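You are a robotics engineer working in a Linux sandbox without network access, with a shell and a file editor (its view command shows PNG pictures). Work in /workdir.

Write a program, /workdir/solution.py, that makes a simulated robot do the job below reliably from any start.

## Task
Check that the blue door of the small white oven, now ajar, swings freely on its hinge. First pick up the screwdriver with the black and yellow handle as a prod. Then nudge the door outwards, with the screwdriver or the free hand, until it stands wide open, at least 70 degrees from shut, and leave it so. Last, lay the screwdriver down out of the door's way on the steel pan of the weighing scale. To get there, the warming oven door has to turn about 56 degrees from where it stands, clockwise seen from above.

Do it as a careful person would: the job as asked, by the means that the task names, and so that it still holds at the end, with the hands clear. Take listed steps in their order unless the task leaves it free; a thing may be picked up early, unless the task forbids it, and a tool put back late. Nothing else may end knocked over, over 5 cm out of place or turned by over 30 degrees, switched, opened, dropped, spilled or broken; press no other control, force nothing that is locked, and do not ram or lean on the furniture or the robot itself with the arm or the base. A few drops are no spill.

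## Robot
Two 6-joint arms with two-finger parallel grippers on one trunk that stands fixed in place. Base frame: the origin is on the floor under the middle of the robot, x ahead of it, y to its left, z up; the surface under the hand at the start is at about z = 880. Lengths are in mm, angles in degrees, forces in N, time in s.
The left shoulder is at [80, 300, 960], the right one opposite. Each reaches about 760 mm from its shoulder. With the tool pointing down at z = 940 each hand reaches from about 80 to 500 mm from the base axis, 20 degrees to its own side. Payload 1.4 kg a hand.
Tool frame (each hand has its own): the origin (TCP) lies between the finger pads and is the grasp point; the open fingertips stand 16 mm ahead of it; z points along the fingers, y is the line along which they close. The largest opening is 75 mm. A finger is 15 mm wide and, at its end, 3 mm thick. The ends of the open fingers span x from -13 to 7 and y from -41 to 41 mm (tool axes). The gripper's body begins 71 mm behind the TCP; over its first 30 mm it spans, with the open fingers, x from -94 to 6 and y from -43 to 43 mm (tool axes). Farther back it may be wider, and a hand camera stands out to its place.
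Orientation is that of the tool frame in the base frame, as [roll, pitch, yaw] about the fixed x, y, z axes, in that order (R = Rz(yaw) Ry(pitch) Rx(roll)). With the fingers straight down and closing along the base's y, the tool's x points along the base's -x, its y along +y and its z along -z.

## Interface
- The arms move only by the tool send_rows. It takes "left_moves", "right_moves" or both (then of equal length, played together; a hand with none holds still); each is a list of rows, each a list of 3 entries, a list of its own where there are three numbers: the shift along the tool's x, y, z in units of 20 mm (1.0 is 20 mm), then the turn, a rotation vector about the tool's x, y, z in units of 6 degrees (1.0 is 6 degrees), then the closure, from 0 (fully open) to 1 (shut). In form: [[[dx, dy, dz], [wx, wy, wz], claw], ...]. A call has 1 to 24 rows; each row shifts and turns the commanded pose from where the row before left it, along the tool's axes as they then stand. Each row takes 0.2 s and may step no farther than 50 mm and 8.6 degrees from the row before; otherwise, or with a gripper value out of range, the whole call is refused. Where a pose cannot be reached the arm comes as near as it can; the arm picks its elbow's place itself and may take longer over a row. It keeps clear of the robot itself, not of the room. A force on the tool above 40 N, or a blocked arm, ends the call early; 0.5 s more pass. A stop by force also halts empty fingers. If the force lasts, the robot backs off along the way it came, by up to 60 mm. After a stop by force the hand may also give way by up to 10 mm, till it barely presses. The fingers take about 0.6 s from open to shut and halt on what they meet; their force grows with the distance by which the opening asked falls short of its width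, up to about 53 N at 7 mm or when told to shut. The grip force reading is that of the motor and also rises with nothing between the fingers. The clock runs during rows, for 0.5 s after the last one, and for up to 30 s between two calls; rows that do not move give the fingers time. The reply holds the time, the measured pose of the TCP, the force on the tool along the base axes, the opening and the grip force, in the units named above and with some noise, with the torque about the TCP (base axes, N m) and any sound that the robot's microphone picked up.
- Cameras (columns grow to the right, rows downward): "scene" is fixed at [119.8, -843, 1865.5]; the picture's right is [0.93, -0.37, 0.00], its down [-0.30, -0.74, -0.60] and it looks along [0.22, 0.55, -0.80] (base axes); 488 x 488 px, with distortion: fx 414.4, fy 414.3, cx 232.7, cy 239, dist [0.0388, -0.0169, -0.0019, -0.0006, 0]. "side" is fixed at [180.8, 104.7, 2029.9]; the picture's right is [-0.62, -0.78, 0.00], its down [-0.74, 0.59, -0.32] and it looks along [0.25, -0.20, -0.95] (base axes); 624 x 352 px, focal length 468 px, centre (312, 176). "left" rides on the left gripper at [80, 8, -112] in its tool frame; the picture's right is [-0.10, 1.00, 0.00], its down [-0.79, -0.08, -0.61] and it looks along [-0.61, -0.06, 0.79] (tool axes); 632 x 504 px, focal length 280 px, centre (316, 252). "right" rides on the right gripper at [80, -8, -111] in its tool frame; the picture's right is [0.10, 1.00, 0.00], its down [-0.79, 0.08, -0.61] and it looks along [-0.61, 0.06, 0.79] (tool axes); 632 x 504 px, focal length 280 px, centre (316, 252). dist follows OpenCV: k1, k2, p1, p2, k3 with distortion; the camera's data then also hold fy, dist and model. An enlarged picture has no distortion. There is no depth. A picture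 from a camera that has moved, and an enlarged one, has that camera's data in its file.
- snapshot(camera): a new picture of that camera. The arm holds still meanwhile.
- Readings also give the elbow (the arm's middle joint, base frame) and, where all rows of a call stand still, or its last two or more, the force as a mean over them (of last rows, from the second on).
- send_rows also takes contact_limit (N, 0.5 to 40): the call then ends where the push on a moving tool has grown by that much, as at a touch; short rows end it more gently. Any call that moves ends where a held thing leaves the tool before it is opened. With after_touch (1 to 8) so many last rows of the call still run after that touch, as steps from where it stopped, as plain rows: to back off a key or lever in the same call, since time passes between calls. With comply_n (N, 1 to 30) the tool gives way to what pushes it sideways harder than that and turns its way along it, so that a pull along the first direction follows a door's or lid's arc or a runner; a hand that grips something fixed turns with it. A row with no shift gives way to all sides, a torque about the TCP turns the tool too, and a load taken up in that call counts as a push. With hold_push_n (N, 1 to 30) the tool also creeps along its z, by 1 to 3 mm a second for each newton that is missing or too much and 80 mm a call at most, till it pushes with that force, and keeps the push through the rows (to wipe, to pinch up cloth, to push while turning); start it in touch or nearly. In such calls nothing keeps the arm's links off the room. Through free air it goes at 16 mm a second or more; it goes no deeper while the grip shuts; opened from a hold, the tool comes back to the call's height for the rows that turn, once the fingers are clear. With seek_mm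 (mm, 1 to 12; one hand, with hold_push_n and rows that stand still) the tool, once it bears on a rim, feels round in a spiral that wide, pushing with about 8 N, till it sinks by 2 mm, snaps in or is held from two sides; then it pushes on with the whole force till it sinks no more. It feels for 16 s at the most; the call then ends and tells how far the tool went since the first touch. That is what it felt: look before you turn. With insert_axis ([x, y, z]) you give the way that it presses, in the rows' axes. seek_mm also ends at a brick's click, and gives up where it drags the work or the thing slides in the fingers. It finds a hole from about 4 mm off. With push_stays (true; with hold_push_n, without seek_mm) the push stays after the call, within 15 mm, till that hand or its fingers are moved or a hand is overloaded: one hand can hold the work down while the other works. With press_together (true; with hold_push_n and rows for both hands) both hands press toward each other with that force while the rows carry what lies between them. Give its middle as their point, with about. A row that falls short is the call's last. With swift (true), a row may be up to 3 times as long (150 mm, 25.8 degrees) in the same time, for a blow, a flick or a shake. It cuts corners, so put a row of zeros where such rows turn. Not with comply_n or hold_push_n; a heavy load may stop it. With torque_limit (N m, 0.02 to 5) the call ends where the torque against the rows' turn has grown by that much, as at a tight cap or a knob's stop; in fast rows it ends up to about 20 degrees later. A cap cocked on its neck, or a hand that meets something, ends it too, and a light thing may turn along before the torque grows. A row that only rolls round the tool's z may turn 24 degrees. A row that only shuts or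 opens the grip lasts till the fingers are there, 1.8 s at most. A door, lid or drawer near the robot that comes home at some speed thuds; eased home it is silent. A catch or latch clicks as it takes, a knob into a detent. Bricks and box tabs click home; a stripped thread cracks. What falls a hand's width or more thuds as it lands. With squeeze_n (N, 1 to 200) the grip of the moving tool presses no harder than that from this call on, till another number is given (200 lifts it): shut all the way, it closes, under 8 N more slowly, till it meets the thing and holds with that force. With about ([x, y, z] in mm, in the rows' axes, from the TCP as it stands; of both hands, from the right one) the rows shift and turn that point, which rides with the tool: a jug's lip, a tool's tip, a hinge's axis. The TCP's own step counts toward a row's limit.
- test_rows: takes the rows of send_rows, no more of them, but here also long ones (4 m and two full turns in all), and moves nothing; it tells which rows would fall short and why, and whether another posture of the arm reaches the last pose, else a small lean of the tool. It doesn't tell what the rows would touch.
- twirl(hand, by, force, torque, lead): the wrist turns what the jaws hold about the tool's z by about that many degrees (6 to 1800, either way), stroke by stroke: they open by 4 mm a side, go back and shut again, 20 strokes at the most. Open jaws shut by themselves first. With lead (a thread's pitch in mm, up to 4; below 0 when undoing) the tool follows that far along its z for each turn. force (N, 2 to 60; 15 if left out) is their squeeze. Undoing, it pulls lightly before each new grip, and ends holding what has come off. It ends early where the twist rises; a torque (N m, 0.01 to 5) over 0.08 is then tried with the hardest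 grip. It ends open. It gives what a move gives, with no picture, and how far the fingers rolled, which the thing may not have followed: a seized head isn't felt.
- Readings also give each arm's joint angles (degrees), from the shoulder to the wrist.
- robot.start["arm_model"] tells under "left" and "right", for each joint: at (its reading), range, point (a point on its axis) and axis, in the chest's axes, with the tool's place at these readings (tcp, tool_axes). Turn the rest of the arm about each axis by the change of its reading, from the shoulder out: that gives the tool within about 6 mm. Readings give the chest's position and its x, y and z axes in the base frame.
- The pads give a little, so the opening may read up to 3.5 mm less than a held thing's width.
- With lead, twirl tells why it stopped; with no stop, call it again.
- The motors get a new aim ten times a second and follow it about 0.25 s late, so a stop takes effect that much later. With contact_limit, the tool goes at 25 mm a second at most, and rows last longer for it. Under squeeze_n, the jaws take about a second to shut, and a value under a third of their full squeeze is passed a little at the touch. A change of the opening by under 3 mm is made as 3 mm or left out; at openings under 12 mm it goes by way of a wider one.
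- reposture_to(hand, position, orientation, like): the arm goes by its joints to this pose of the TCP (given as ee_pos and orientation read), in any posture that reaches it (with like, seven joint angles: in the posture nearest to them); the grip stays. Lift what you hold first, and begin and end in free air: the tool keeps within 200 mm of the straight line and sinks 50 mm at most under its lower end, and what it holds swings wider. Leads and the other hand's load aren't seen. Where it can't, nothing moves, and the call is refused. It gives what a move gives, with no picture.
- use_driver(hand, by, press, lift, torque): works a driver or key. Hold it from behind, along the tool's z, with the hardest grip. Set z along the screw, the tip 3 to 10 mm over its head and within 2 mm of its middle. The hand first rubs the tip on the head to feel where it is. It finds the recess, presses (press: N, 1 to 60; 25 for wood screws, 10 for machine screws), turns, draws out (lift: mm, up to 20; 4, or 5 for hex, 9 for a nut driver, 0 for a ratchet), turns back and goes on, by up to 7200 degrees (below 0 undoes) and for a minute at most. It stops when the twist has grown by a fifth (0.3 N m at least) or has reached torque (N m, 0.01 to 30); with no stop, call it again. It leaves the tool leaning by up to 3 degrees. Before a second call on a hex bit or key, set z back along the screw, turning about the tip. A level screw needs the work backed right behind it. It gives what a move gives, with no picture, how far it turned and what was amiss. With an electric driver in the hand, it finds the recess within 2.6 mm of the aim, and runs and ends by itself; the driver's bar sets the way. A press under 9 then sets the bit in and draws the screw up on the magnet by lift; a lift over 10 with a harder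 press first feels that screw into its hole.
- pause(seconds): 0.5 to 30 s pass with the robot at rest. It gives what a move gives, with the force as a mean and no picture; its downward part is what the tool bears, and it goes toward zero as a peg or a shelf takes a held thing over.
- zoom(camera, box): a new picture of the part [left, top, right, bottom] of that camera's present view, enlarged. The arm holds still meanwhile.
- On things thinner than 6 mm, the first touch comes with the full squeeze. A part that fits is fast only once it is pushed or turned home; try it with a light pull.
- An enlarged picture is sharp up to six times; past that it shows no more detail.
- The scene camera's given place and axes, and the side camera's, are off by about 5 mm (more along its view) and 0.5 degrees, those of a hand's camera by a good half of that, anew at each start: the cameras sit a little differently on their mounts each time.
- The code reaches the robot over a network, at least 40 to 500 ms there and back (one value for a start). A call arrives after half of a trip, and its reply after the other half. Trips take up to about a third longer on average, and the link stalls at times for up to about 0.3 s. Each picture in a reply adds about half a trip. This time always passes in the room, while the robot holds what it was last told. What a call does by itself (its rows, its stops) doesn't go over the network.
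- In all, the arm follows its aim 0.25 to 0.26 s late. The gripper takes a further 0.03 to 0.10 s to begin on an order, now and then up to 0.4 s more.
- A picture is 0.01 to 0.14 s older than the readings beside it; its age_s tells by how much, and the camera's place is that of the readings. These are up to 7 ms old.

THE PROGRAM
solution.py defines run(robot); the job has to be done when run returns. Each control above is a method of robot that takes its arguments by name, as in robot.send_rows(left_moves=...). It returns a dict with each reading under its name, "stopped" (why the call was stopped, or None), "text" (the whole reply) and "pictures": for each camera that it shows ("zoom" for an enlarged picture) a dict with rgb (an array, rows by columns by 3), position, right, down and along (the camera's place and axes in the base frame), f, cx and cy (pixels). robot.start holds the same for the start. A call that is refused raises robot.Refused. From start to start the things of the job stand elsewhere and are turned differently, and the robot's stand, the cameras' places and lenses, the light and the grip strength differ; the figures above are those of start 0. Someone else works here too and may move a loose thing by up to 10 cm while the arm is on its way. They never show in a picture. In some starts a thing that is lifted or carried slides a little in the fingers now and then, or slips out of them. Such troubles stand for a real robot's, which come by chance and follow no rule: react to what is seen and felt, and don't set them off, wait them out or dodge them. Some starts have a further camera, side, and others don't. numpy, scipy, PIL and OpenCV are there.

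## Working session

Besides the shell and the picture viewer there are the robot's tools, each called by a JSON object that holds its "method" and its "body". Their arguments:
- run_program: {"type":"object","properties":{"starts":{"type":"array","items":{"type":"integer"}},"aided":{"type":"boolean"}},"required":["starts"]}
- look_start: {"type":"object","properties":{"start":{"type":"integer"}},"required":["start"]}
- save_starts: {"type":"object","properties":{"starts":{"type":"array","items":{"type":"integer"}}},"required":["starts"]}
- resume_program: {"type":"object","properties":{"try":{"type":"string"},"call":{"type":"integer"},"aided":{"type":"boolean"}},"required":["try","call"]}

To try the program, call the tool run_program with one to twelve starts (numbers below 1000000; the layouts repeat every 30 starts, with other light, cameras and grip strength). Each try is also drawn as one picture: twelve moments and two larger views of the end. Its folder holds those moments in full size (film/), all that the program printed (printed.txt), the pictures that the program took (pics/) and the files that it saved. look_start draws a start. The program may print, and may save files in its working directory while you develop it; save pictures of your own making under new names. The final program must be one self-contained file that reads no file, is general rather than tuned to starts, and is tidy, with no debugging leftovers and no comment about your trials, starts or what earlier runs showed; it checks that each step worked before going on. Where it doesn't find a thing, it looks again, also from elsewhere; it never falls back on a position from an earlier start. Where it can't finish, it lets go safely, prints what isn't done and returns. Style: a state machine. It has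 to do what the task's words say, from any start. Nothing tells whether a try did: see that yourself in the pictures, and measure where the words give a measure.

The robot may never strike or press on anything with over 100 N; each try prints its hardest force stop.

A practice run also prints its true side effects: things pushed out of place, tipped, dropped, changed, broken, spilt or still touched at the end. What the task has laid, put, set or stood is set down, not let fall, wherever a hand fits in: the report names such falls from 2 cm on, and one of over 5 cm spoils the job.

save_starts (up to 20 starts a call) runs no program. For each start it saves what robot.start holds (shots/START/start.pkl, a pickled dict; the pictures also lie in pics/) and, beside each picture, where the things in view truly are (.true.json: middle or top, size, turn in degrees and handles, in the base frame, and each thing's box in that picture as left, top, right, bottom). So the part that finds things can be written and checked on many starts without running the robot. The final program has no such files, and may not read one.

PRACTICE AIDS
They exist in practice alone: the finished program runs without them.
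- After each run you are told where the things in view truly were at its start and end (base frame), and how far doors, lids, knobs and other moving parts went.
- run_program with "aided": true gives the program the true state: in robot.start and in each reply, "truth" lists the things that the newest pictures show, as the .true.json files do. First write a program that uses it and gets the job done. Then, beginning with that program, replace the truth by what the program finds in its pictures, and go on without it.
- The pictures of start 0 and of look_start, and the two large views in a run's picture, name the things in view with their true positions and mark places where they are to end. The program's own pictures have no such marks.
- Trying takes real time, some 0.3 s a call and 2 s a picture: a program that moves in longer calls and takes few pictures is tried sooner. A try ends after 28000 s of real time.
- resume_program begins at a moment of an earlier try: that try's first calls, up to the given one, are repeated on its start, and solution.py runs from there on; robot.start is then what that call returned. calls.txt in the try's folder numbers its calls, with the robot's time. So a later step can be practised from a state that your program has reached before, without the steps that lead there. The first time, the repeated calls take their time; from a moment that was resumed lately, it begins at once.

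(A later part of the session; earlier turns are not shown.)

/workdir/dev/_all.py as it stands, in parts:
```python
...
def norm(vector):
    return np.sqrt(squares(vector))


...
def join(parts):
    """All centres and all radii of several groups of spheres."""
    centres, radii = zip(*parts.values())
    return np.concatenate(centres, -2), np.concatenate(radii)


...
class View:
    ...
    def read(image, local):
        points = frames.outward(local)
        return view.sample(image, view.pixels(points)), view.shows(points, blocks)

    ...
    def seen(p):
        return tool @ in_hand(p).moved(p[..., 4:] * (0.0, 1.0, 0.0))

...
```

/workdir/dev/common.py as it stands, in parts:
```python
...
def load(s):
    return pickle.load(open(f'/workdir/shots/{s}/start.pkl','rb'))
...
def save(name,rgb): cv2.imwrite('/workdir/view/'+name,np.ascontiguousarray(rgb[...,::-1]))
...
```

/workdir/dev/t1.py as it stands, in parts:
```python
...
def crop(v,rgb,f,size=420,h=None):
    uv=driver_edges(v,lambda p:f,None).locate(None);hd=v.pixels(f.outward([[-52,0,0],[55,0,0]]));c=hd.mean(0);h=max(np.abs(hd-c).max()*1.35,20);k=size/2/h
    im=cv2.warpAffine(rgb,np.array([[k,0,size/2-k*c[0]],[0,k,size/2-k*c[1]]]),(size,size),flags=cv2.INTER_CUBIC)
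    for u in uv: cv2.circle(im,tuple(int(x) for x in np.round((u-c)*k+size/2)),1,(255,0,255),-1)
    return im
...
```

{"method": "run_program", "body": {"starts": [300,301,302,303,304,305,306,307,308,309,310,311]}}

```text
start 300: the program ran to its end; ended at 115 s after 58 calls; force stops 0; side effects: none; picture: runs/026_start300/film.png
truly, at the start (base frame, mm): flat screwdriver middle [469.0, -418.0, 895.0], turned -112.0 degrees; warming oven door middle [718.0, -176.0, 1037.0], turned to 30.0 degrees (shut 0.0, open 100.0); parts scale pan top [262.0, -616.0, 930.0], turned 135.0 degrees; scale power key middle [93.0, -531.0, 914.0], slid to -0.0 (shut 0.0, open 2.0); parts scale middle [238.0, -591.0, 905.0], turned 135.0 degrees; scale tare key middle [57.0, -567.0, 914.0], slid to -0.0 (shut 0.0, open 2.0); skirted relay middle [35.0, -714.0, 903.0], turned 135.0 degrees; skirted relay middle [-14.0, -764.0, 903.0], turned 135.0 degrees; relay test key middle [53.0, -831.0, 930.0], slid to -0.0 (shut 0.0, open 2.0); relay tester middle [95.0, -873.0, 911.0], turned 135.0 degrees; skirted relay middle [-64.0, -813.0, 903.0], turned 135.0 degrees; red reject bin middle [443.0, -824.0, 942.0], turned 135.0 degrees; warming oven dial middle [587.0, -396.0, 985.0], turned to 0.0 degrees (shut 0.0, open 135.0)
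truly, at the end (base frame, mm): flat screwdriver middle [277.0, -604.0, 945.0], turned -2.0 degrees; warming oven door middle [754.0, -21.0, 1037.0], turned to 85.9 degrees (shut 0.0, open 100.0); parts scale pan top [262.0, -616.0, 930.0], turned 135.0 degrees
truly, parts that move: warming oven door turns from 0 (shut) to 100 (open) degrees: 30 at the start, 30 to 85.9 on the way, 85.9 at the end; scale power key slides from 0 (shut) to 2 (open) mm: -0 at the start, -0 to -0 on the way, -0 at the end; scale tare key slides from 0 (shut) to 2 (open) mm: -0 at the start, -0 to -0 on the way, -0 at the end; relay test key slides from 0 (shut) to 2 (open) mm: -0 at the start, -0 to -0 on the way, -0 at the end; warming oven dial turns from 0 (shut) to 135 (open) degrees: 0 at the start, 0 to 0 on the way, 0 at the end; left checking bench drawer slides from 0 (shut) to 465 (open) mm: 0 at the start, 0 to 0 on the way, 0 at the end
survey assess choose reach aim grasp recover withdraw survey assess choose reach aim grasp check_grip line_up push check_door check_grip lay withdraw survey assess report
Setback: stopped in row 3 (right hand): the held thing left the tool; the commanded pose is now the

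start 301: the program ran to its end; ended at 85 s after 40 calls; force stops 0; side effects: none; picture: runs/026_start301/film.png
truly, at the start (base frame, mm): flat screwdriver middle [511.0, -401.0, 895.0], turned -124.0 degrees; warming oven door middle [753.0, -141.0, 1037.0], turned to 30.0 degrees (shut 0.0, open 100.0); parts scale pan top [342.0, -625.0, 930.0], turned 135.0 degrees; scale power key middle [173.0, -540.0, 914.0], slid to -0.0 (shut 0.0, open 2.0); scale tare key middle [137.0, -576.0, 914.0], slid to -0.0 (shut 0.0, open 2.0); parts scale middle [317.0, -600.0, 905.0], turned 135.0 degrees; skirted relay middle [71.0, -679.0, 903.0], turned 135.0 degrees; skirted relay middle [21.0, -728.0, 903.0], turned 135.0 degrees; relay tester middle [131.0, -838.0, 911.0], turned 135.0 degrees; skirted relay middle [-28.0, -778.0, 903.0], turned 135.0 degrees; middle checking bench drawer middle [119.0, -826.0, 757.0], slid to 0.0 (shut 0.0, open 465.0)
truly, at the end (base frame, mm): flat screwdriver middle [333.0, -609.0, 945.0], turned 65.0 degrees; warming oven door middle [793.0, 18.0, 1037.0], turned to 87.6 degrees (shut 0.0, open 100.0); parts scale pan top [342.0, -625.0, 930.0], turned 135.0 degrees
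truly, parts that move: warming oven door turns from 0 (shut) to 100 (open) degrees: 30 at the start, 30 to 87.6 on the way, 87.6 at the end; scale power key slides from 0 (shut) to 2 (open) mm: -0 at the start, -0 to -0 on the way, -0 at the end; scale tare key slides from 0 (shut) to 2 (open) mm: -0 at the start, -0 to -0 on the way, -0 at the end; middle checking bench drawer slides from 0 (shut) to 465 (open) mm: 0 at the start, 0 to 0 on the way, 0 at the end; warming oven dial turns from 0 (shut) to 135 (open) degrees: 0 at the start, 0 to 0 on the way, 0 at the end; left checking bench drawer slides from 0 (shut) to 465 (open) mm: 0 at the start, 0 to 0 on the way, 0 at the end; relay test key slides from 0 (shut) to 2 (open) mm: -0 at the start, -0 to -0 on the way, -0 at the end
survey assess choose reach aim grasp check_grip line_up push check_door check_grip lay withdraw survey assess report

start 302: the program ran to its end; ended at 94 s after 50 calls; force stops 0; side effects: none; picture: runs/026_start302/film.png
truly, at the start (base frame, mm): flat screwdriver middle [541.0, -312.0, 895.0], turned -27.0 degrees; warming oven door middle [753.0, -141.0, 1037.0], turned to 30.0 degrees (shut 0.0, open 100.0); parts scale pan top [325.0, -608.0, 930.0], turned 135.0 degrees; scale power key middle [156.0, -523.0, 914.0], slid to -0.0 (shut 0.0, open 2.0); scale tare key middle [120.0, -559.0, 914.0], slid to -0.0 (shut 0.0, open 2.0); parts scale middle [301.0, -583.0, 905.0], turned 135.0 degrees; skirted relay middle [71.0, -679.0, 903.0], turned 135.0 degrees; skirted relay middle [21.0, -728.0, 903.0], turned 135.0 degrees; relay tester middle [131.0, -838.0, 911.0], turned 135.0 degrees; skirted relay middle [-28.0, -778.0, 903.0], turned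 135.0 degrees; red reject bin middle [506.0, -817.0, 942.0], turned 135.0 degrees; warming oven dial middle [622.0, -361.0, 985.0], turned to 0.0 degrees (shut 0.0, open 135.0)
truly, at the end (base frame, mm): flat screwdriver middle [339.0, -598.0, 945.0], turned 5.0 degrees; warming oven door middle [793.0, 18.0, 1037.0], turned to 87.4 degrees (shut 0.0, open 100.0); parts scale pan top [325.0, -608.0, 930.0], turned 135.0 degrees
truly, parts that move: warming oven door turns from 0 (shut) to 100 (open) degrees: 30 at the start, 30 to 87.4 on the way, 87.4 at the end; scale power key slides from 0 (shut) to 2 (open) mm: -0 at the start, -0 to -0 on the way, -0 at the end; scale tare key slides from 0 (shut) to 2 (open) mm: -0 at the start, -0 to -0 on the way, -0 at the end; warming oven dial turns from 0 (shut) to 135 (open) degrees: 0 at the start, 0 to 0 on the way, 0 at the end; left checking bench drawer slides from 0 (shut) to 465 (open) mm: 0 at the start, 0 to 0 on the way, 0 at the end
survey assess choose reach aim choose reach aim choose reach aim grasp check_grip line_up push check_door check_grip lay withdraw survey assess report

start 303: the program ran to its end; ended at 95 s after 44 calls; force stops 0; side effects: none; picture: runs/026_start303/film.png
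truly, at the start (base frame, mm): flat screwdriver middle [473.0, -320.0, 895.0], turned -59.0 degrees; warming oven door middle [753.0, -141.0, 1037.0], turned to 30.0 degrees (shut 0.0, open 100.0); parts scale pan top [400.0, -682.0, 930.0], turned 135.0 degrees; scale power key middle [230.0, -598.0, 914.0], slid to -0.0 (shut 0.0, open 2.0); scale tare key middle [194.0, -633.0, 914.0], slid to -0.0 (shut 0.0, open 2.0); skirted relay middle [71.0, -679.0, 903.0], turned 135.0 degrees; parts scale middle [375.0, -658.0, 905.0], turned 135.0 degrees; skirted relay middle [21.0, -728.0, 903.0], turned 135.0 degrees; relay tester middle [131.0, -838.0, 911.0], turned 135.0 degrees; skirted relay middle [-28.0, -778.0, 903.0], turned 135.0 degrees; warming oven dial middle [622.0, -361.0, 985.0], turned to 0.0 degrees (shut 0.0, open 135.0)
truly, at the end (base frame, mm): flat screwdriver middle [417.0, -677.0, 945.0], turned 1.0 degrees; warming oven door middle [795.0, 20.0, 1037.0], turned to 88.4 degrees (shut 0.0, open 100.0); parts scale pan top [400.0, -682.0, 930.0], turned 135.0 degrees
truly, parts that move: warming oven door turns from 0 (shut) to 100 (open) degrees: 30 at the start, 30 to 88.4 on the way, 88.4 at the end; scale power key slides from 0 (shut) to 2 (open) mm: -0 at the start, -0 to -0 on the way, -0 at the end; scale tare key slides from 0 (shut) to 2 (open) mm: -0 at the start, -0 to -0 on the way, -0 at the end; warming oven dial turns from 0 (shut) to 135 (open) degrees: 0 at the start, 0 to 0 on the way, 0 at the end; left checking bench drawer slides from 0 (shut) to 465 (open) mm: 0 at the start, 0 to 0 on the way, 0 at the end
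survey assess choose reach aim choose reach aim grasp check_grip line_up push check_door check_grip lay withdraw survey assess report

start 304: the program ran to its end; ended at 80 s after 47 calls; force stops 0; side effects: none; picture: runs/026_start304/film.png
truly, at the start (base frame, mm): flat screwdriver middle [457.0, -451.0, 895.0], turned -43.0 degrees; warming oven door middle [718.0, -176.0, 1037.0], turned to 30.0 degrees (shut 0.0, open 100.0); parts scale pan top [313.0, -666.0, 930.0], turned 135.0 degrees; scale power key middle [143.0, -581.0, 914.0], slid to -0.0 (shut 0.0, open 2.0); scale tare key middle [107.0, -617.0, 914.0], slid to -0.0 (shut 0.0, open 2.0); parts scale middle [288.0, -641.0, 905.0], turned 135.0 degrees; skirted relay middle [-14.0, -764.0, 903.0], turned 135.0 degrees; relay tester middle [95.0, -873.0, 911.0], turned 135.0 degrees; skirted relay middle [-64.0, -813.0, 903.0], turned 135.0 degrees; middle checking bench drawer middle [83.0, -861.0, 757.0], slid to 0.0 (shut 0.0, open 465.0); warming oven dial middle [587.0, -396.0, 985.0], turned to 0.0 degrees (shut 0.0, open 135.0)
truly, at the end (base frame, mm): flat screwdriver middle [323.0, -684.0, 945.0], turned -2.0 degrees; warming oven door middle [751.0, -24.0, 1037.0], turned to 84.5 degrees (shut 0.0, open 100.0); parts scale pan top [313.0, -666.0, 930.0], turned 135.0 degrees
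truly, parts that move: warming oven door turns from 0 (shut) to 100 (open) degrees: 30 at the start, 30 to 84.5 on the way, 84.5 at the end; scale power key slides from 0 (shut) to 2 (open) mm: -0 at the start, -0 to -0 on the way, -0 at the end; scale tare key slides from 0 (shut) to 2 (open) mm: -0 at the start, -0 to -0 on the way, -0 at the end; middle checking bench drawer slides from 0 (shut) to 465 (open) mm: 0 at the start, 0 to 0 on the way, 0 at the end; warming oven dial turns from 0 (shut) to 135 (open) degrees: 0 at the start, 0 to 0 on the way, 0 at the end; left checking bench drawer slides from 0 (shut) to 465 (open) mm: 0 at the start, 0 to 0 on the way, 0 at the end
survey assess choose reach aim choose reach aim grasp check_grip line_up push check_door check_grip lay withdraw survey assess report

start 305: the program ran to its end; ended at 140 s after 73 calls; force stops 0; side effects: none; picture: runs/026_start305/film.png
truly, at the start (base frame, mm): flat screwdriver middle [609.0, 98.0, 895.0], turned -104.0 degrees; warming oven door middle [632.0, 333.0, 1037.0], turned to 30.0 degrees (shut 0.0, open 100.0); parts scale pan top [735.0, -261.0, 930.0], turned -180.0 degrees; scale tare key middle [555.0, -371.0, 914.0], slid to -0.0 (shut 0.0, open 2.0); skirted relay middle [530.0, -530.0, 903.0], turned -180.0 degrees; parts scale middle [700.0, -261.0, 905.0], turned -180.0 degrees; skirted relay middle [530.0, -600.0, 903.0], turned -180.0 degrees; left checking bench drawer middle [668.0, 72.0, 757.0], slid to 0.0 (shut 0.0, open 465.0); warming oven dial middle [695.0, 85.0, 985.0], turned to 0.0 degrees (shut 0.0, open 135.0); skirted relay middle [530.0, -670.0, 903.0], turned -180.0 degrees; relay tester middle [685.0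, -600.0, 911.0], turned 180.0 degrees; middle checking bench drawer middle [668.0, -600.0, 757.0], slid to 0.0 (shut 0.0, open 465.0)
truly, at the end (base frame, mm): flat screwdriver middle [733.0, -257.0, 945.0], turned 15.0 degrees; warming oven door middle [548.0, 477.0, 1037.0], turned to 88.8 degrees (shut 0.0, open 100.0); parts scale pan top [735.0, -261.0, 930.0], turned -180.0 degrees; skirted relay middle [530.0, -530.0, 903.0], turned -180.0 degrees; skirted relay middle [530.0, -600.0, 903.0], turned -180.0 degrees; skirted relay middle [530.0, -670.0, 903.0], turned -180.0 degrees; scale tare key middle [555.0, -371.0, 914.0], slid to -0.0 (shut 0.0, open 2.0); tool battery pack middle [540.0, -780.0, 924.0], turned -180.0 degrees
truly, parts that move: warming oven door turns from 0 (shut) to 100 (open) degrees: 30 at the start, 30 to 88.8 on the way, 88.8 at the end; scale tare key slides from 0 (shut) to 2 (open) mm: -0 at the start, -0 to -0 on the way, -0 at the end; left checking bench drawer slides from 0 (shut) to 465 (open) mm: 0 at the start, 0 to 0 on the way, 0 at the end; warming oven dial turns from 0 (shut) to 135 (open) degrees: 0 at the start, 0 to 0 on the way, 0 at the end; middle checking bench drawer slides from 0 (shut) to 465 (open) mm: 0 at the start, 0 to 0 on the way, 0 at the end
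survey assess choose reach aim grasp check_grip relay withdraw survey assess choose reach aim grasp check_grip line_up push check_door check_grip lay withdraw survey assess report

start 306: the program ran to its end; ended at 80 s after 44 calls; force stops 0; side effects: none; picture: runs/026_start306/film.png
truly, at the start (base frame, mm): flat screwdriver middle [436.0, -413.0, 895.0], turned -167.0 degrees; warming oven door middle [753.0, -212.0, 1037.0], turned to 30.0 degrees (shut 0.0, open 100.0); parts scale pan top [308.0, -661.0, 930.0], turned 135.0 degrees; scale power key middle [138.0, -576.0, 914.0], slid to -0.0 (shut 0.0, open 2.0); scale tare key middle [103.0, -612.0, 914.0], slid to -0.0 (shut 0.0, open 2.0); parts scale middle [283.0, -636.0, 905.0], turned 135.0 degrees; skirted relay middle [71.0, -750.0, 903.0], turned 135.0 degrees; skirted relay middle [21.0, -799.0, 903.0], turned 135.0 degrees; skirted relay middle [-28.0, -849.0, 903.0], turned 135.0 degrees; relay tester middle [131.0, -909.0, 911.0], turned 135.0 degrees; middle checking bench drawer middle [119.0, -896.0, 757.0], slid to 0.0 (shut 0.0, open 465.0)
truly, at the end (base frame, mm): flat screwdriver middle [294.0, -668.0, 945.0], turned -176.0 degrees; warming oven door middle [790.0, -56.0, 1037.0], turned to 85.9 degrees (shut 0.0, open 100.0); parts scale pan top [308.0, -661.0, 930.0], turned 135.0 degrees
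truly, parts that move: warming oven door turns from 0 (shut) to 100 (open) degrees: 30 at the start, 30 to 85.9 on the way, 85.9 at the end; scale power key slides from 0 (shut) to 2 (open) mm: -0 at the start, -0 to -0 on the way, -0 at the end; scale tare key slides from 0 (shut) to 2 (open) mm: -0 at the start, -0 to -0 on the way, -0 at the end; middle checking bench drawer slides from 0 (shut) to 465 (open) mm: 0 at the start, 0 to 0 on the way, 0 at the end; warming oven dial turns from 0 (shut) to 135 (open) degrees: 0 at the start, 0 to 0 on the way, 0 at the end; left checking bench drawer slides from 0 (shut) to 465 (open) mm: 0 at the start, 0 to 0 on the way, 0 at the end
survey assess choose reach aim choose reach aim grasp check_grip line_up push check_door check_grip lay withdraw survey assess report

start 307: the program ran to its end; ended at 76 s after 40 calls; force stops 0; side effects: none; picture: runs/026_start307/film.png
truly, at the start (base frame, mm): flat screwdriver middle [470.0, -354.0, 895.0], turned 44.0 degrees; warming oven door middle [753.0, -141.0, 1037.0], turned to 30.0 degrees (shut 0.0, open 100.0); parts scale pan top [410.0, -693.0, 930.0], turned 135.0 degrees; scale power key middle [240.0, -608.0, 914.0], slid to -0.0 (shut 0.0, open 2.0); scale tare key middle [205.0, -643.0, 914.0], slid to -0.0 (shut 0.0, open 2.0); skirted relay middle [71.0, -679.0, 903.0], turned 135.0 degrees; parts scale middle [385.0, -668.0, 905.0], turned 135.0 degrees; relay tester middle [131.0, -838.0, 911.0], turned 135.0 degrees; middle checking bench drawer middle [119.0, -826.0, 757.0], slid to 0.0 (shut 0.0, open 465.0)
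truly, at the end (base frame, mm): flat screwdriver middle [423.0, -694.0, 945.0], turned 3.0 degrees; warming oven door middle [792.0, 17.0, 1037.0], turned to 87.3 degrees (shut 0.0, open 100.0); parts scale pan top [410.0, -693.0, 930.0], turned 135.0 degrees
truly, parts that move: warming oven door turns from 0 (shut) to 100 (open) degrees: 30 at the start, 30 to 87.3 on the way, 87.3 at the end; scale power key slides from 0 (shut) to 2 (open) mm: -0 at the start, -0 to -0 on the way, -0 at the end; scale tare key slides from 0 (shut) to 2 (open) mm: -0 at the start, -0 to -0 on the way, -0 at the end; middle checking bench drawer slides from 0 (shut) to 465 (open) mm: 0 at the start, 0 to 0 on the way, 0 at the end; warming oven dial turns from 0 (shut) to 135 (open) degrees: 0 at the start, 0 to 0 on the way, 0 at the end; left checking bench drawer slides from 0 (shut) to 465 (open) mm: 0 at the start, 0 to 0 on the way, 0 at the end
survey assess choose reach aim grasp check_grip line_up push check_door check_grip lay withdraw survey assess report

start 308: the program ran to its end; ended at 85 s after 48 calls; force stops 0; side effects: none; picture: runs/026_start308/film.png
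truly, at the start (base frame, mm): flat screwdriver middle [374.0, -473.0, 895.0], turned -47.0 degrees; warming oven door middle [683.0, -212.0, 1037.0], turned to 30.0 degrees (shut 0.0, open 100.0); parts scale pan top [232.0, -656.0, 930.0], turned 135.0 degrees; scale power key middle [62.0, -571.0, 914.0], slid to -0.0 (shut 0.0, open 2.0); parts scale middle [207.0, -631.0, 905.0], turned 135.0 degrees; scale tare key middle [27.0, -607.0, 914.0], slid to -0.0 (shut 0.0, open 2.0); skirted relay middle [0.0, -750.0, 903.0], turned 135.0 degrees; skirted relay middle [-49.0, -799.0, 903.0], turned 135.0 degrees; relay test key middle [18.0, -866.0, 930.0], slid to -0.0 (shut 0.0, open 2.0); relay tester middle [60.0, -909.0, 911.0], turned 135.0 degrees; warming oven dial middle [552.0, -432.0, 985.0], turned to 0.0 degrees (shut 0.0, open 135.0); skirted relay middle [-99.0, -849.0, 903.0], turned 135.0 degrees; red reject bin middle [412.0, -865.0, 942.0], turned 135.0 degrees; left checking bench drawer middle [523.0, -421.0, 757.0], slid to 0.0 (shut 0.0, open 465.0)
truly, at the end (base frame, mm): flat screwdriver middle [232.0, -674.0, 945.0], turned -91.0 degrees; warming oven door middle [721.0, -54.0, 1037.0], turned to 87.1 degrees (shut 0.0, open 100.0); parts scale pan top [232.0, -656.0, 930.0], turned 135.0 degrees
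truly, parts that move: warming oven door turns from 0 (shut) to 100 (open) degrees: 30 at the start, 30 to 87.1 on the way, 87.1 at the end; scale power key slides from 0 (shut) to 2 (open) mm: -0 at the start, -0 to -0 on the way, -0 at the end; scale tare key slides from 0 (shut) to 2 (open) mm: -0 at the start, -0 to -0 on the way, -0 at the end; relay test key slides from 0 (shut) to 2 (open) mm: -0 at the start, -0 to -0 on the way, -0 at the end; warming oven dial turns from 0 (shut) to 135 (open) degrees: 0 at the start, 0 to 0 on the way, 0 at the end; left checking bench drawer slides from 0 (shut) to 465 (open) mm: 0 at the start, 0 to 0 on the way, 0 at the end
survey assess choose reach aim choose reach aim choose reach aim grasp check_grip line_up push check_door check_grip lay withdraw survey assess report

start 309: the program ran to its end; ended at 191 s after 99 calls; force stops 0; side effects: none; picture: runs/026_start309/film.png
truly, at the start (base frame, mm): flat screwdriver middle [578.0, -363.0, 895.0], turned 24.0 degrees; warming oven door middle [753.0, -141.0, 1037.0], turned to 30.0 degrees (shut 0.0, open 100.0); parts scale pan top [405.0, -634.0, 930.0], turned 135.0 degrees; scale power key middle [235.0, -549.0, 914.0], slid to -0.0 (shut 0.0, open 2.0); scale tare key middle [200.0, -585.0, 914.0], slid to -0.0 (shut 0.0, open 2.0); skirted relay middle [71.0, -679.0, 903.0], turned 135.0 degrees; parts scale middle [380.0, -610.0, 905.0], turned 135.0 degrees; relay tester middle [131.0, -838.0, 911.0], turned 135.0 degrees; middle checking bench drawer middle [119.0, -826.0, 757.0], slid to 0.0 (shut 0.0, open 465.0)
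truly, at the end (base frame, mm): flat screwdriver middle [412.0, -638.0, 942.0], turned 10.0 degrees; warming oven door middle [784.0, 8.0, 1037.0], turned to 83.1 degrees (shut 0.0, open 100.0); parts scale pan top [405.0, -634.0, 930.0], turned 135.0 degrees
truly, parts that move: warming oven door turns from 0 (shut) to 100 (open) degrees: 30 at the start, 30 to 83.1 on the way, 83.1 at the end; scale power key slides from 0 (shut) to 2 (open) mm: -0 at the start, -0 to -0 on the way, -0 at the end; scale tare key slides from 0 (shut) to 2 (open) mm: -0 at the start, -0 to -0 on the way, -0 at the end; middle checking bench drawer slides from 0 (shut) to 465 (open) mm: 0 at the start, 0 to 0 on the way, 0 at the end; warming oven dial turns from 0 (shut) to 135 (open) degrees: 0 at the start, 0 to 0 on the way, 0 at the end; left checking bench drawer slides from 0 (shut) to 465 (open) mm: 0 at the start, 0 to 0 on the way, 0 at the end
survey assess choose reach aim recover withdraw survey assess choose reach aim grasp check_grip line_up recover withdraw survey assess choose reach aim grasp check_grip relay withdraw survey assess choose reach aim grasp check_grip line_up push check_door check_grip lay withdraw survey assess report
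Setback: the screwdriver is not under the hand
Setback: stopped in row 4 (right hand): the held thing left the tool; the commanded pose is now the

start 310: the program ran to its end; ended at 79 s after 42 calls; force stops 0; side effects: none; picture: runs/026_start310/film.png
truly, at the start (base frame, mm): flat screwdriver middle [446.0, -385.0, 895.0], turned 109.0 degrees; warming oven door middle [718.0, -176.0, 1037.0], turned to 30.0 degrees (shut 0.0, open 100.0); parts scale pan top [304.0, -658.0, 930.0], turned 135.0 degrees; scale power key middle [134.0, -573.0, 914.0], slid to -0.0 (shut 0.0, open 2.0); scale tare key middle [99.0, -608.0, 914.0], slid to -0.0 (shut 0.0, open 2.0); parts scale middle [279.0, -633.0, 905.0], turned 135.0 degrees; skirted relay middle [35.0, -714.0, 903.0], turned 135.0 degrees; skirted relay middle [-14.0, -764.0, 903.0], turned 135.0 degrees; relay tester middle [95.0, -873.0, 911.0], turned 135.0 degrees; warming oven dial middle [587.0, -396.0, 985.0], turned to 0.0 degrees (shut 0.0, open 135.0)
truly, at the end (base frame, mm): flat screwdriver middle [327.0, -623.0, 945.0], turned 15.0 degrees; warming oven door middle [758.0, -17.0, 1037.0], turned to 87.8 degrees (shut 0.0, open 100.0); parts scale pan top [304.0, -658.0, 930.0], turned 135.0 degrees
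truly, parts that move: warming oven door turns from 0 (shut) to 100 (open) degrees: 30 at the start, 30 to 87.8 on the way, 87.8 at the end; scale power key slides from 0 (shut) to 2 (open) mm: -0 at the start, -0 to -0 on the way, -0 at the end; scale tare key slides from 0 (shut) to 2 (open) mm: -0 at the start, -0 to -0 on the way, -0 at the end; warming oven dial turns from 0 (shut) to 135 (open) degrees: 0 at the start, 0 to 0 on the way, 0 at the end; left checking bench drawer slides from 0 (shut) to 465 (open) mm: 0 at the start, 0 to 0 on the way, 0 at the end
survey assess choose reach aim grasp check_grip line_up push check_door check_grip lay withdraw survey assess report

start 311: the program ran to its end; ended at 83 s after 41 calls; force stops 0; side effects: none; picture: runs/026_start311/film.png
truly, at the start (base frame, mm): flat screwdriver middle [513.0, -324.0, 895.0], turned -111.0 degrees; warming oven door middle [753.0, -141.0, 1037.0], turned to 30.0 degrees (shut 0.0, open 100.0); parts scale pan top [360.0, -643.0, 930.0], turned 135.0 degrees; scale power key middle [190.0, -558.0, 914.0], slid to -0.0 (shut 0.0, open 2.0); scale tare key middle [155.0, -593.0, 914.0], slid to -0.0 (shut 0.0, open 2.0); parts scale middle [335.0, -618.0, 905.0], turned 135.0 degrees; skirted relay middle [71.0, -679.0, 903.0], turned 135.0 degrees; skirted relay middle [21.0, -728.0, 903.0], turned 135.0 degrees; relay tester middle [131.0, -838.0, 911.0], turned 135.0 degrees; warming oven dial middle [622.0, -361.0, 985.0], turned to 0.0 degrees (shut 0.0, open 135.0)
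truly, at the end (base frame, mm): flat screwdriver middle [374.0, -634.0, 945.0], turned 3.0 degrees; warming oven door middle [791.0, 16.0, 1037.0], turned to 86.8 degrees (shut 0.0, open 100.0); parts scale pan top [360.0, -643.0, 930.0], turned 135.0 degrees
truly, parts that move: warming oven door turns from 0 (shut) to 100 (open) degrees: 30 at the start, 30 to 86.8 on the way, 86.8 at the end; scale power key slides from 0 (shut) to 2 (open) mm: -0 at the start, -0 to -0 on the way, -0 at the end; scale tare key slides from 0 (shut) to 2 (open) mm: -0 at the start, -0 to -0 on the way, -0 at the end; warming oven dial turns from 0 (shut) to 135 (open) degrees: 0 at the start, 0 to 0 on the way, 0 at the end; left checking bench drawer slides from 0 (shut) to 465 (open) mm: 0 at the start, 0 to 0 on the way, 0 at the end
survey assess choose reach aim grasp check_grip line_up push check_door check_grip lay withdraw survey assess report
```

```bash
cd /workdir; cat > dev/stats.py <<'E'
import glob,re,sys,pickle,numpy as np
for d in sorted(x for r in sys.argv[1:] for x in glob.glob(f'/workdir/runs/{r}_start*')):
    L=open(d+'/debug.txt').read().splitlines();st='';o=[]
    num=lambda l:[float(x) for x in re.findall(r'-?\d+\.?\d*(?:e-?\d+)?',l)]
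    for l in L:
        if l.startswith('State'): st=l[7:]
        if l.startswith('  touch'): v=num(l);o.append('%s%+.0f'%(st[0],v[2]))
        if l.startswith('  seen (') :
            v=num(l)
            if np.linalg.norm(v[:3])>13 or abs(v[5])>6: o.append('seen(%.0f,%.0f,%.0f;%.0f)'%(*v[:3],v[5]))
        if l.startswith('  load fit'):
            f=[num(x) for x in l.split('/')[:2]];b=max(f,key=lambda v:v[5]+v[7])
            if b[5]+b[7]<1.0 or b[6]<30 or max(abs(b[0]),abs(b[2]),abs(b[3]))>9: o.append('load[%s %s]'%(st,' '.join('%.1f'%x for x in b)))
        if l.startswith('  door None'): o.append('nodoor:'+st)
        if l.startswith('  scale None'): o.append('noscale:'+st)
        if l.startswith('  call') and 'stopped None' not in l and 'left the tool' not in l and 'as much as' not in l: o.append(st+':'+l[7:90])
    print(d[14:],' '.join(o))
E
python3 dev/stats.py 026
```

```text
026_start300 g+4 seen(3,-11,-7;1) g-1 l+9
026_start301 g+5 l-1
026_start302 seen(25,60,-1;-0) g-2 l+1
026_start303 seen(50,-73,3;3) g-5 l+7
026_start304 seen(-58,46,13;-1) g+4 l+1
026_start305 g-4 r-2 g-6 l+6
026_start306 seen(64,26,-2;-3) g-10 l+4
026_start307 g+3 l+13
026_start308 seen(91,-24,-9;180) seen(-10,6,1;178) g-5 l+9
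026_start309 g+2 seen(-5,11,-14;2) g+3 r-12 g+7 l-4
026_start310 g-2 l+5
026_start311 g+9 l+1
```

{"method": "run_program", "body": {"starts": [312,313,314,315,316,317,318,319,320]}}

```text
start 312: the program ran to its end; ended at 77 s after 41 calls; force stops 0; side effects: none; picture: runs/027_start312/film.png
truly, at the start (base frame, mm): flat screwdriver middle [450.0, -306.0, 895.0], turned -114.0 degrees; warming oven door middle [753.0, -141.0, 1037.0], turned to 30.0 degrees (shut 0.0, open 100.0); parts scale pan top [307.0, -595.0, 930.0], turned 134.0 degrees; parts scale middle [283.0, -570.0, 905.0], turned 134.0 degrees; left checking bench drawer middle [594.0, -351.0, 757.0], slid to 0.0 (shut 0.0, open 465.0); warming oven dial middle [623.0, -361.0, 985.0], turned to 0.0 degrees (shut 0.0, open 135.0); skirted relay middle [71.0, -679.0, 903.0], turned 135.0 degrees
truly, at the end (base frame, mm): flat screwdriver middle [314.0, -566.0, 945.0], turned 101.0 degrees; warming oven door middle [790.0, 15.0, 1037.0], turned to 86.1 degrees (shut 0.0, open 100.0); parts scale pan top [307.0, -595.0, 930.0], turned 134.0 degrees
truly, parts that move: warming oven door turns from 0 (shut) to 100 (open) degrees: 30 at the start, 30 to 86.1 on the way, 86.1 at the end; left checking bench drawer slides from 0 (shut) to 465 (open) mm: 0 at the start, 0 to 0 on the way, 0 at the end; warming oven dial turns from 0 (shut) to 135 (open) degrees: 0 at the start, 0 to 0 on the way, 0 at the end; middle checking bench drawer slides from 0 (shut) to 465 (open) mm: 0 at the start, 0 to 0 on the way, 0 at the end; relay test key slides from 0 (shut) to 2 (open) mm: -0 at the start, -0 to -0 on the way, -0 at the end
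survey assess choose reach aim grasp check_grip line_up push check_door check_grip lay withdraw survey assess report

start 313: the program ran to its end; ended at 132 s after 58 calls; force stops 0; side effects: none; picture: runs/027_start313/film.png
truly, at the start (base frame, mm): flat screwdriver middle [520.0, -420.0, 895.0], turned -139.0 degrees; warming oven door middle [789.0, -176.0, 1037.0], turned to 30.0 degrees (shut 0.0, open 100.0); parts scale pan top [328.0, -611.0, 930.0], turned 135.0 degrees; scale power key middle [158.0, -526.0, 914.0], slid to -0.0 (shut 0.0, open 2.0); scale tare key middle [123.0, -561.0, 914.0], slid to -0.0 (shut 0.0, open 2.0); parts scale middle [303.0, -586.0, 905.0], turned 135.0 degrees; skirted relay middle [106.0, -714.0, 903.0], turned 135.0 degrees; skirted relay middle [57.0, -764.0, 903.0], turned 135.0 degrees; skirted relay middle [7.0, -813.0, 903.0], turned 135.0 degrees; relay tester middle [166.0, -873.0, 911.0], turned 135.0 degrees; red reject bin middle [508.0, -820.0, 942.0], turned 135.0 degrees
truly, at the end (base frame, mm): flat screwdriver middle [340.0, -585.0, 937.0], turned 102.0 degrees; warming oven door middle [824.0, -22.0, 1037.0], turned to 85.3 degrees (shut 0.0, open 100.0); parts scale pan top [328.0, -611.0, 930.0], turned 135.0 degrees; scale power key middle [158.0, -526.0, 914.0], slid to -0.0 (shut 0.0, open 2.0)
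truly, parts that move: warming oven door turns from 0 (shut) to 100 (open) degrees: 30 at the start, 30 to 85.3 on the way, 85.3 at the end; scale power key slides from 0 (shut) to 2 (open) mm: -0 at the start, -0 to -0 on the way, -0 at the end; scale tare key slides from 0 (shut) to 2 (open) mm: -0 at the start, -0 to -0 on the way, -0 at the end; warming oven dial turns from 0 (shut) to 135 (open) degrees: 0 at the start, 0 to 0 on the way, 0 at the end; left checking bench drawer slides from 0 (shut) to 465 (open) mm: 0 at the start, 0 to 0 on the way, 0 at the end; middle checking bench drawer slides from 0 (shut) to 465 (open) mm: 0 at the start, 0 to 0 on the way, 0 at the end; relay test key slides from 0 (shut) to 2 (open) mm: -0 at the start, -0 to -0 on the way, -0 at the end
survey assess choose reach aim grasp check_grip line_up recover withdraw survey assess choose reach aim grasp check_grip line_up push check_door check_grip lay withdraw survey assess report
Setback: stopped in row 6 (right hand): the held thing left the tool; the commanded pose is now the

start 314: the program ran to its end; ended at 82 s after 39 calls; force stops 0; side effects: none; picture: runs/027_start314/film.png
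truly, at the start (base frame, mm): flat screwdriver middle [517.0, -234.0, 895.0], turned -37.0 degrees; warming oven door middle [789.0, -106.0, 1037.0], turned to 30.0 degrees (shut 0.0, open 100.0); parts scale pan top [385.0, -598.0, 930.0], turned 135.0 degrees; scale power key middle [216.0, -513.0, 914.0], slid to -0.0 (shut 0.0, open 2.0); scale tare key middle [180.0, -548.0, 914.0], slid to -0.0 (shut 0.0, open 2.0); parts scale middle [361.0, -573.0, 905.0], turned 135.0 degrees; left checking bench drawer middle [629.0, -315.0, 757.0], slid to 0.0 (shut 0.0, open 465.0); warming oven dial middle [658.0, -326.0, 985.0], turned to 0.0 degrees (shut 0.0, open 135.0); skirted relay middle [106.0, -643.0, 903.0], turned 135.0 degrees
truly, at the end (base frame, mm): flat screwdriver middle [417.0, -591.0, 945.0], turned -13.0 degrees; warming oven door middle [822.0, 46.0, 1037.0], turned to 84.4 degrees (shut 0.0, open 100.0); parts scale pan top [385.0, -598.0, 930.0], turned 135.0 degrees
truly, parts that move: warming oven door turns from 0 (shut) to 100 (open) degrees: 30 at the start, 30 to 84.4 on the way, 84.4 at the end; scale power key slides from 0 (shut) to 2 (open) mm: -0 at the start, -0 to -0 on the way, -0 at the end; scale tare key slides from 0 (shut) to 2 (open) mm: -0 at the start, -0 to -0 on the way, -0 at the end; left checking bench drawer slides from 0 (shut) to 465 (open) mm: 0 at the start, 0 to 0 on the way, 0 at the end; warming oven dial turns from 0 (shut) to 135 (open) degrees: 0 at the start, 0 to 0 on the way, 0 at the end
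survey assess choose reach aim grasp check_grip line_up push check_door check_grip lay withdraw survey assess report

start 315: the program ran to its end; ended at 73 s after 41 calls; force stops 0; side effects: none; picture: runs/027_start315/film.png
truly, at the start (base frame, mm): flat screwdriver middle [487.0, -392.0, 895.0], turned -7.0 degrees; warming oven door middle [683.0, -212.0, 1037.0], turned to 30.0 degrees (shut 0.0, open 100.0); parts scale pan top [223.0, -647.0, 930.0], turned 135.0 degrees; parts scale middle [198.0, -622.0, 905.0], turned 135.0 degrees; scale power key middle [53.0, -562.0, 914.0], slid to -0.0 (shut 0.0, open 2.0); scale tare key middle [18.0, -598.0, 914.0], slid to -0.0 (shut 0.0, open 2.0); skirted relay middle [0.0, -750.0, 903.0], turned 135.0 degrees; skirted relay middle [-49.0, -799.0, 903.0], turned 135.0 degrees; warming oven dial middle [552.0, -432.0, 985.0], turned to 0.0 degrees (shut 0.0, open 135.0); relay tester middle [60.0, -909.0, 911.0], turned 135.0 degrees; red reject bin middle [403.0, -856.0, 942.0], turned 135.0 degrees; skirted relay middle [-99.0, -849.0, 903.0], turned 135.0 degrees; left checking bench drawer middle [523.0, -421.0, 757.0], slid to 0.0 (shut 0.0, open 465.0)
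truly, at the end (base frame, mm): flat screwdriver middle [220.0, -661.0, 945.0], turned -89.0 degrees; warming oven door middle [721.0, -54.0, 1037.0], turned to 86.8 degrees (shut 0.0, open 100.0); parts scale pan top [223.0, -647.0, 930.0], turned 135.0 degrees
truly, parts that move: warming oven door turns from 0 (shut) to 100 (open) degrees: 30 at the start, 30 to 86.8 on the way, 86.8 at the end; scale power key slides from 0 (shut) to 2 (open) mm: -0 at the start, -0 to -0 on the way, -0 at the end; scale tare key slides from 0 (shut) to 2 (open) mm: -0 at the start, -0 to -0 on the way, -0 at the end; warming oven dial turns from 0 (shut) to 135 (open) degrees: 0 at the start, 0 to 0 on the way, 0 at the end; left checking bench drawer slides from 0 (shut) to 465 (open) mm: 0 at the start, 0 to 0 on the way, 0 at the end; relay test key slides from 0 (shut) to 2 (open) mm: -0 at the start, -0 to -0 on the way, -0 at the end
survey assess choose reach aim grasp check_grip line_up push check_door check_grip lay withdraw survey assess report

start 316: the program ran to its end; ended at 181 s after 82 calls; force stops 0; side effects: none; picture: runs/027_start316/film.png
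truly, at the start (base frame, mm): flat screwdriver middle [541.0, -426.0, 895.0], turned -131.0 degrees; warming oven door middle [753.0, -141.0, 1037.0], turned to 30.0 degrees (shut 0.0, open 100.0); parts scale pan top [406.0, -689.0, 930.0], turned 135.0 degrees; scale power key middle [236.0, -604.0, 914.0], slid to -0.0 (shut 0.0, open 2.0); scale tare key middle [201.0, -639.0, 914.0], slid to -0.0 (shut 0.0, open 2.0); skirted relay middle [71.0, -679.0, 903.0], turned 135.0 degrees; parts scale middle [381.0, -664.0, 905.0], turned 135.0 degrees; relay tester middle [131.0, -838.0, 911.0], turned 135.0 degrees; skirted relay middle [-28.0, -778.0, 903.0], turned 135.0 degrees
truly, at the end (base frame, mm): flat screwdriver middle [405.0, -667.0, 945.0], turned 75.0 degrees; warming oven door middle [787.0, 12.0, 1037.0], turned to 84.7 degrees (shut 0.0, open 100.0); parts scale pan top [406.0, -689.0, 930.0], turned 135.0 degrees
truly, parts that move: warming oven door turns from 0 (shut) to 100 (open) degrees: 30 at the start, 30 to 84.7 on the way, 84.7 at the end; scale power key slides from 0 (shut) to 2 (open) mm: -0 at the start, -0 to -0 on the way, -0 at the end; scale tare key slides from 0 (shut) to 2 (open) mm: -0 at the start, -0 to -0 on the way, -0 at the end; warming oven dial turns from 0 (shut) to 135 (open) degrees: 0 at the start, 0 to 0 on the way, 0 at the end; left checking bench drawer slides from 0 (shut) to 465 (open) mm: 0 at the start, 0 to 0 on the way, 0 at the end; relay test key slides from 0 (shut) to 2 (open) mm: -0 at the start, -0 to -0 on the way, -0 at the end
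survey assess choose reach aim grasp check_grip relay withdraw survey assess choose reach aim grasp recover withdraw survey assess choose reach aim grasp check_grip line_up push check_door check_grip lay withdraw survey assess report
Setback: stopped in row 6 (right hand): the held thing left the tool; the commanded pose is now the

start 317: the program ran to its end; ended at 78 s after 41 calls; force stops 0; side effects: none; picture: runs/027_start317/film.png
truly, at the start (base frame, mm): flat screwdriver middle [467.0, -326.0, 895.0], turned 117.0 degrees; warming oven door middle [718.0, -176.0, 1037.0], turned to 30.0 degrees (shut 0.0, open 100.0); parts scale pan top [367.0, -672.0, 930.0], turned 135.0 degrees; scale power key middle [197.0, -588.0, 914.0], slid to -0.0 (shut 0.0, open 2.0); scale tare key middle [162.0, -623.0, 914.0], slid to -0.0 (shut 0.0, open 2.0); parts scale middle [342.0, -648.0, 905.0], turned 135.0 degrees; skirted relay middle [35.0, -714.0, 903.0], turned 135.0 degrees; skirted relay middle [-14.0, -764.0, 903.0], turned 135.0 degrees; relay test key middle [53.0, -831.0, 930.0], slid to -0.0 (shut 0.0, open 2.0); relay tester middle [95.0, -873.0, 911.0], turned 135.0 degrees; warming oven dial middle [587.0, -396.0, 985.0], turned to 0.0 degrees (shut 0.0, open 135.0); middle checking bench drawer middle [83.0, -861.0, 757.0], slid to 0.0 (shut 0.0, open 465.0); left checking bench drawer middle [558.0, -386.0, 757.0], slid to 0.0 (shut 0.0, open 465.0)
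truly, at the end (base frame, mm): flat screwdriver middle [386.0, -647.0, 945.0], turned 14.0 degrees; warming oven door middle [758.0, -17.0, 1037.0], turned to 87.8 degrees (shut 0.0, open 100.0); parts scale pan top [367.0, -672.0, 930.0], turned 135.0 degrees
truly, parts that move: warming oven door turns from 0 (shut) to 100 (open) degrees: 30 at the start, 30 to 87.8 on the way, 87.8 at the end; scale power key slides from 0 (shut) to 2 (open) mm: -0 at the start, -0 to -0 on the way, -0 at the end; scale tare key slides from 0 (shut) to 2 (open) mm: -0 at the start, -0 to -0 on the way, -0 at the end; relay test key slides from 0 (shut) to 2 (open) mm: -0 at the start, -0 to -0 on the way, -0 at the end; warming oven dial turns from 0 (shut) to 135 (open) degrees: 0 at the start, 0 to 0 on the way, 0 at the end; middle checking bench drawer slides from 0 (shut) to 465 (open) mm: 0 at the start, 0 to 0 on the way, 0 at the end; left checking bench drawer slides from 0 (shut) to 465 (open) mm: 0 at the start, 0 to 0 on the way, 0 at the end
survey assess choose reach aim grasp check_grip line_up push check_door check_grip lay withdraw survey assess report

start 318: the program ran to its end; ended at 79 s after 39 calls; force stops 0; side effects: none; picture: runs/027_start318/film.png
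truly, at the start (base frame, mm): flat screwdriver middle [486.0, -378.0, 895.0], turned 60.0 degrees; warming oven door middle [789.0, -176.0, 1037.0], turned to 30.0 degrees (shut 0.0, open 100.0); parts scale pan top [328.0, -611.0, 930.0], turned 135.0 degrees; scale power key middle [158.0, -526.0, 914.0], slid to -0.0 (shut 0.0, open 2.0); scale tare key middle [123.0, -561.0, 914.0], slid to -0.0 (shut 0.0, open 2.0); parts scale middle [303.0, -586.0, 905.0], turned 135.0 degrees; skirted relay middle [106.0, -714.0, 903.0], turned 135.0 degrees; skirted relay middle [57.0, -764.0, 903.0], turned 135.0 degrees; relay tester middle [166.0, -873.0, 911.0], turned 135.0 degrees; red reject bin middle [508.0, -820.0, 942.0], turned 135.0 degrees
truly, at the end (base frame, mm): flat screwdriver middle [337.0, -622.0, 945.0], turned 3.0 degrees; warming oven door middle [819.0, -28.0, 1037.0], turned to 82.7 degrees (shut 0.0, open 100.0); parts scale pan top [328.0, -611.0, 930.0], turned 135.0 degrees
truly, parts that move: warming oven door turns from 0 (shut) to 100 (open) degrees: 30 at the start, 30 to 82.7 on the way, 82.7 at the end; scale power key slides from 0 (shut) to 2 (open) mm: -0 at the start, -0 to -0 on the way, -0 at the end; scale tare key slides from 0 (shut) to 2 (open) mm: -0 at the start, -0 to -0 on the way, -0 at the end; warming oven dial turns from 0 (shut) to 135 (open) degrees: 0 at the start, 0 to 0 on the way, 0 at the end; left checking bench drawer slides from 0 (shut) to 465 (open) mm: 0 at the start, 0 to 0 on the way, 0 at the end; middle checking bench drawer slides from 0 (shut) to 465 (open) mm: 0 at the start, 0 to 0 on the way, 0 at the end
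survey assess choose reach aim grasp check_grip line_up push check_door check_grip lay withdraw survey assess report

start 319: the program ran to its end; ended at 78 s after 43 calls; force stops 0; side effects: none; picture: runs/027_start319/film.png
truly, at the start (base frame, mm): flat screwdriver middle [408.0, -438.0, 895.0], turned -154.0 degrees; warming oven door middle [683.0, -212.0, 1037.0], turned to 30.0 degrees (shut 0.0, open 100.0); parts scale pan top [226.0, -651.0, 930.0], turned 135.0 degrees; scale power key middle [57.0, -566.0, 914.0], slid to -0.0 (shut 0.0, open 2.0); parts scale middle [202.0, -626.0, 905.0], turned 135.0 degrees; scale tare key middle [21.0, -601.0, 914.0], slid to -0.0 (shut 0.0, open 2.0); skirted relay middle [0.0, -750.0, 903.0], turned 135.0 degrees; skirted relay middle [-49.0, -799.0, 903.0], turned 135.0 degrees; warming oven dial middle [552.0, -432.0, 985.0], turned to 0.0 degrees (shut 0.0, open 135.0); relay tester middle [60.0, -909.0, 911.0], turned 135.0 degrees; red reject bin middle [407.0, -859.0, 942.0], turned 135.0 degrees; left checking bench drawer middle [523.0, -421.0, 757.0], slid to 0.0 (shut 0.0, open 465.0); skirted relay middle [-99.0, -849.0, 903.0], turned 135.0 degrees
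truly, at the end (base frame, mm): flat screwdriver middle [253.0, -590.0, 945.0], turned 104.0 degrees; warming oven door middle [727.0, -48.0, 1037.0], turned to 89.7 degrees (shut 0.0, open 100.0); parts scale pan top [226.0, -651.0, 930.0], turned 135.0 degrees
truly, parts that move: warming oven door turns from 0 (shut) to 100 (open) degrees: 30 at the start, 30 to 89.7 on the way, 89.7 at the end; scale power key slides from 0 (shut) to 2 (open) mm: -0 at the start, -0 to -0 on the way, -0 at the end; scale tare key slides from 0 (shut) to 2 (open) mm: -0 at the start, -0 to -0 on the way, -0 at the end; warming oven dial turns from 0 (shut) to 135 (open) degrees: 0 at the start, 0 to 0 on the way, 0 at the end; left checking bench drawer slides from 0 (shut) to 465 (open) mm: 0 at the start, 0 to 0 on the way, 0 at the end; relay test key slides from 0 (shut) to 2 (open) mm: -0 at the start, -0 to -0 on the way, -0 at the end
survey assess choose reach aim grasp check_grip line_up push check_door check_grip lay withdraw survey assess report

start 320: the program ran to its end; ended at 75 s after 38 calls; force stops 0; side effects: none; picture: runs/027_start320/film.png
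truly, at the start (base frame, mm): flat screwdriver middle [519.0, -308.0, 895.0], turned -17.0 degrees; warming oven door middle [753.0, -141.0, 1037.0], turned to 30.0 degrees (shut 0.0, open 100.0); parts scale pan top [307.0, -595.0, 930.0], turned 134.0 degrees; parts scale middle [283.0, -569.0, 905.0], turned 134.0 degrees; left checking bench drawer middle [594.0, -351.0, 757.0], slid to 0.0 (shut 0.0, open 465.0); warming oven dial middle [623.0, -361.0, 985.0], turned to 0.0 degrees (shut 0.0, open 135.0); skirted relay middle [71.0, -679.0, 903.0], turned 135.0 degrees
truly, at the end (base frame, mm): flat screwdriver middle [344.0, -597.0, 945.0], turned -17.0 degrees; warming oven door middle [790.0, 15.0, 1037.0], turned to 86.1 degrees (shut 0.0, open 100.0); parts scale pan top [307.0, -595.0, 930.0], turned 134.0 degrees
truly, parts that move: warming oven door turns from 0 (shut) to 100 (open) degrees: 30 at the start, 30 to 86.1 on the way, 86.1 at the end; left checking bench drawer slides from 0 (shut) to 465 (open) mm: 0 at the start, 0 to 0 on the way, 0 at the end; warming oven dial turns from 0 (shut) to 135 (open) degrees: 0 at the start, 0 to 0 on the way, 0 at the end; scale power key slides from 0 (shut) to 2 (open) mm: -0 at the start, -0 to -0 on the way, -0 at the end; scale tare key slides from 0 (shut) to 2 (open) mm: -0 at the start, -0 to -0 on the way, -0 at the end; middle checking bench drawer slides from 0 (shut) to 465 (open) mm: 0 at the start, 0 to 0 on the way, 0 at the end
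survey assess choose reach aim grasp check_grip line_up push check_door check_grip lay withdraw survey assess report
```

```bash
cd /workdir; python3 dev/stats.py 027; tail -9 runs/027_start313/debug.txt | cut -c1-200; ls runs/027_start313/film; python3 - <<'E'
from PIL import Image
import glob,json,numpy as np
W=Image.new('RGB',(1200,600))
for k,c in enumerate(('scene','side')):
    f=sorted(glob.glob(f'runs/027_start313/pics/*_{c}.png'))[-1];j=json.load(open(f[:-4]+'.json'))
    p=np.array([340,-585,937.])-j['position'];u=j['cx']+j['f']*(p@j['right'])/(p@j['along']);v=j['cy']+j['f']*(p@j['down'])/(p@j['along'])
    W.paste(Image.open(f).convert('RGB').crop((int(u-75),int(v-75),int(u+75),int(v+75))).resize((600,600),Image.LANCZOS),(600*k,0))
W.save('view/a.png')
E
```

```text
027_start312 g-4 l+1
027_start313 g-6 g-5 l+2
027_start314 g+2 l-1
027_start315 g-1 l+4
027_start316 seen(-1,15,0;3) g-6 r-1 g-2 g-1 l+1
027_start317 g-6 load[lay -10.3 2.5 -5.0 -0.5 -1.6 0.7 74.0 0.7] l+10
027_start318 g+5 load[lay -1.0 4.0 11.9 0.4 3.3 0.7 94.0 0.8] l-2
027_start319 seen(7,-5,10;-1) g-6 l+7
027_start320 g+4 l+2
  miss [ 5.5  0.4 -1.1] [0.3 0.  0.6] F [0.9, -2.3, -2.4] w 55.5 t 130.2
State: survey
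  door 85.22963304326608 85.22884777967093
  scale (array([ 328. , -608.8,    0. ]), np.float64(-135.05245126327762))
  found [(array([ 349.6, -638.8,  945. ]), np.float64(1.5)), (array([ 351.3, -639.1,  945.5]), np.float64(1.3))]
State: assess
State: report
Done: the door stands 85 degrees from shut
Done: the screwdriver lies on the pan
00_0s.png
01_6s.png
02_19s.png
03_31s.png
04_42s.png
05_55s.png
06_77s.png
07_93s.png
08_101s.png
09_111s.png
10_130s.png
11_132s.png
```

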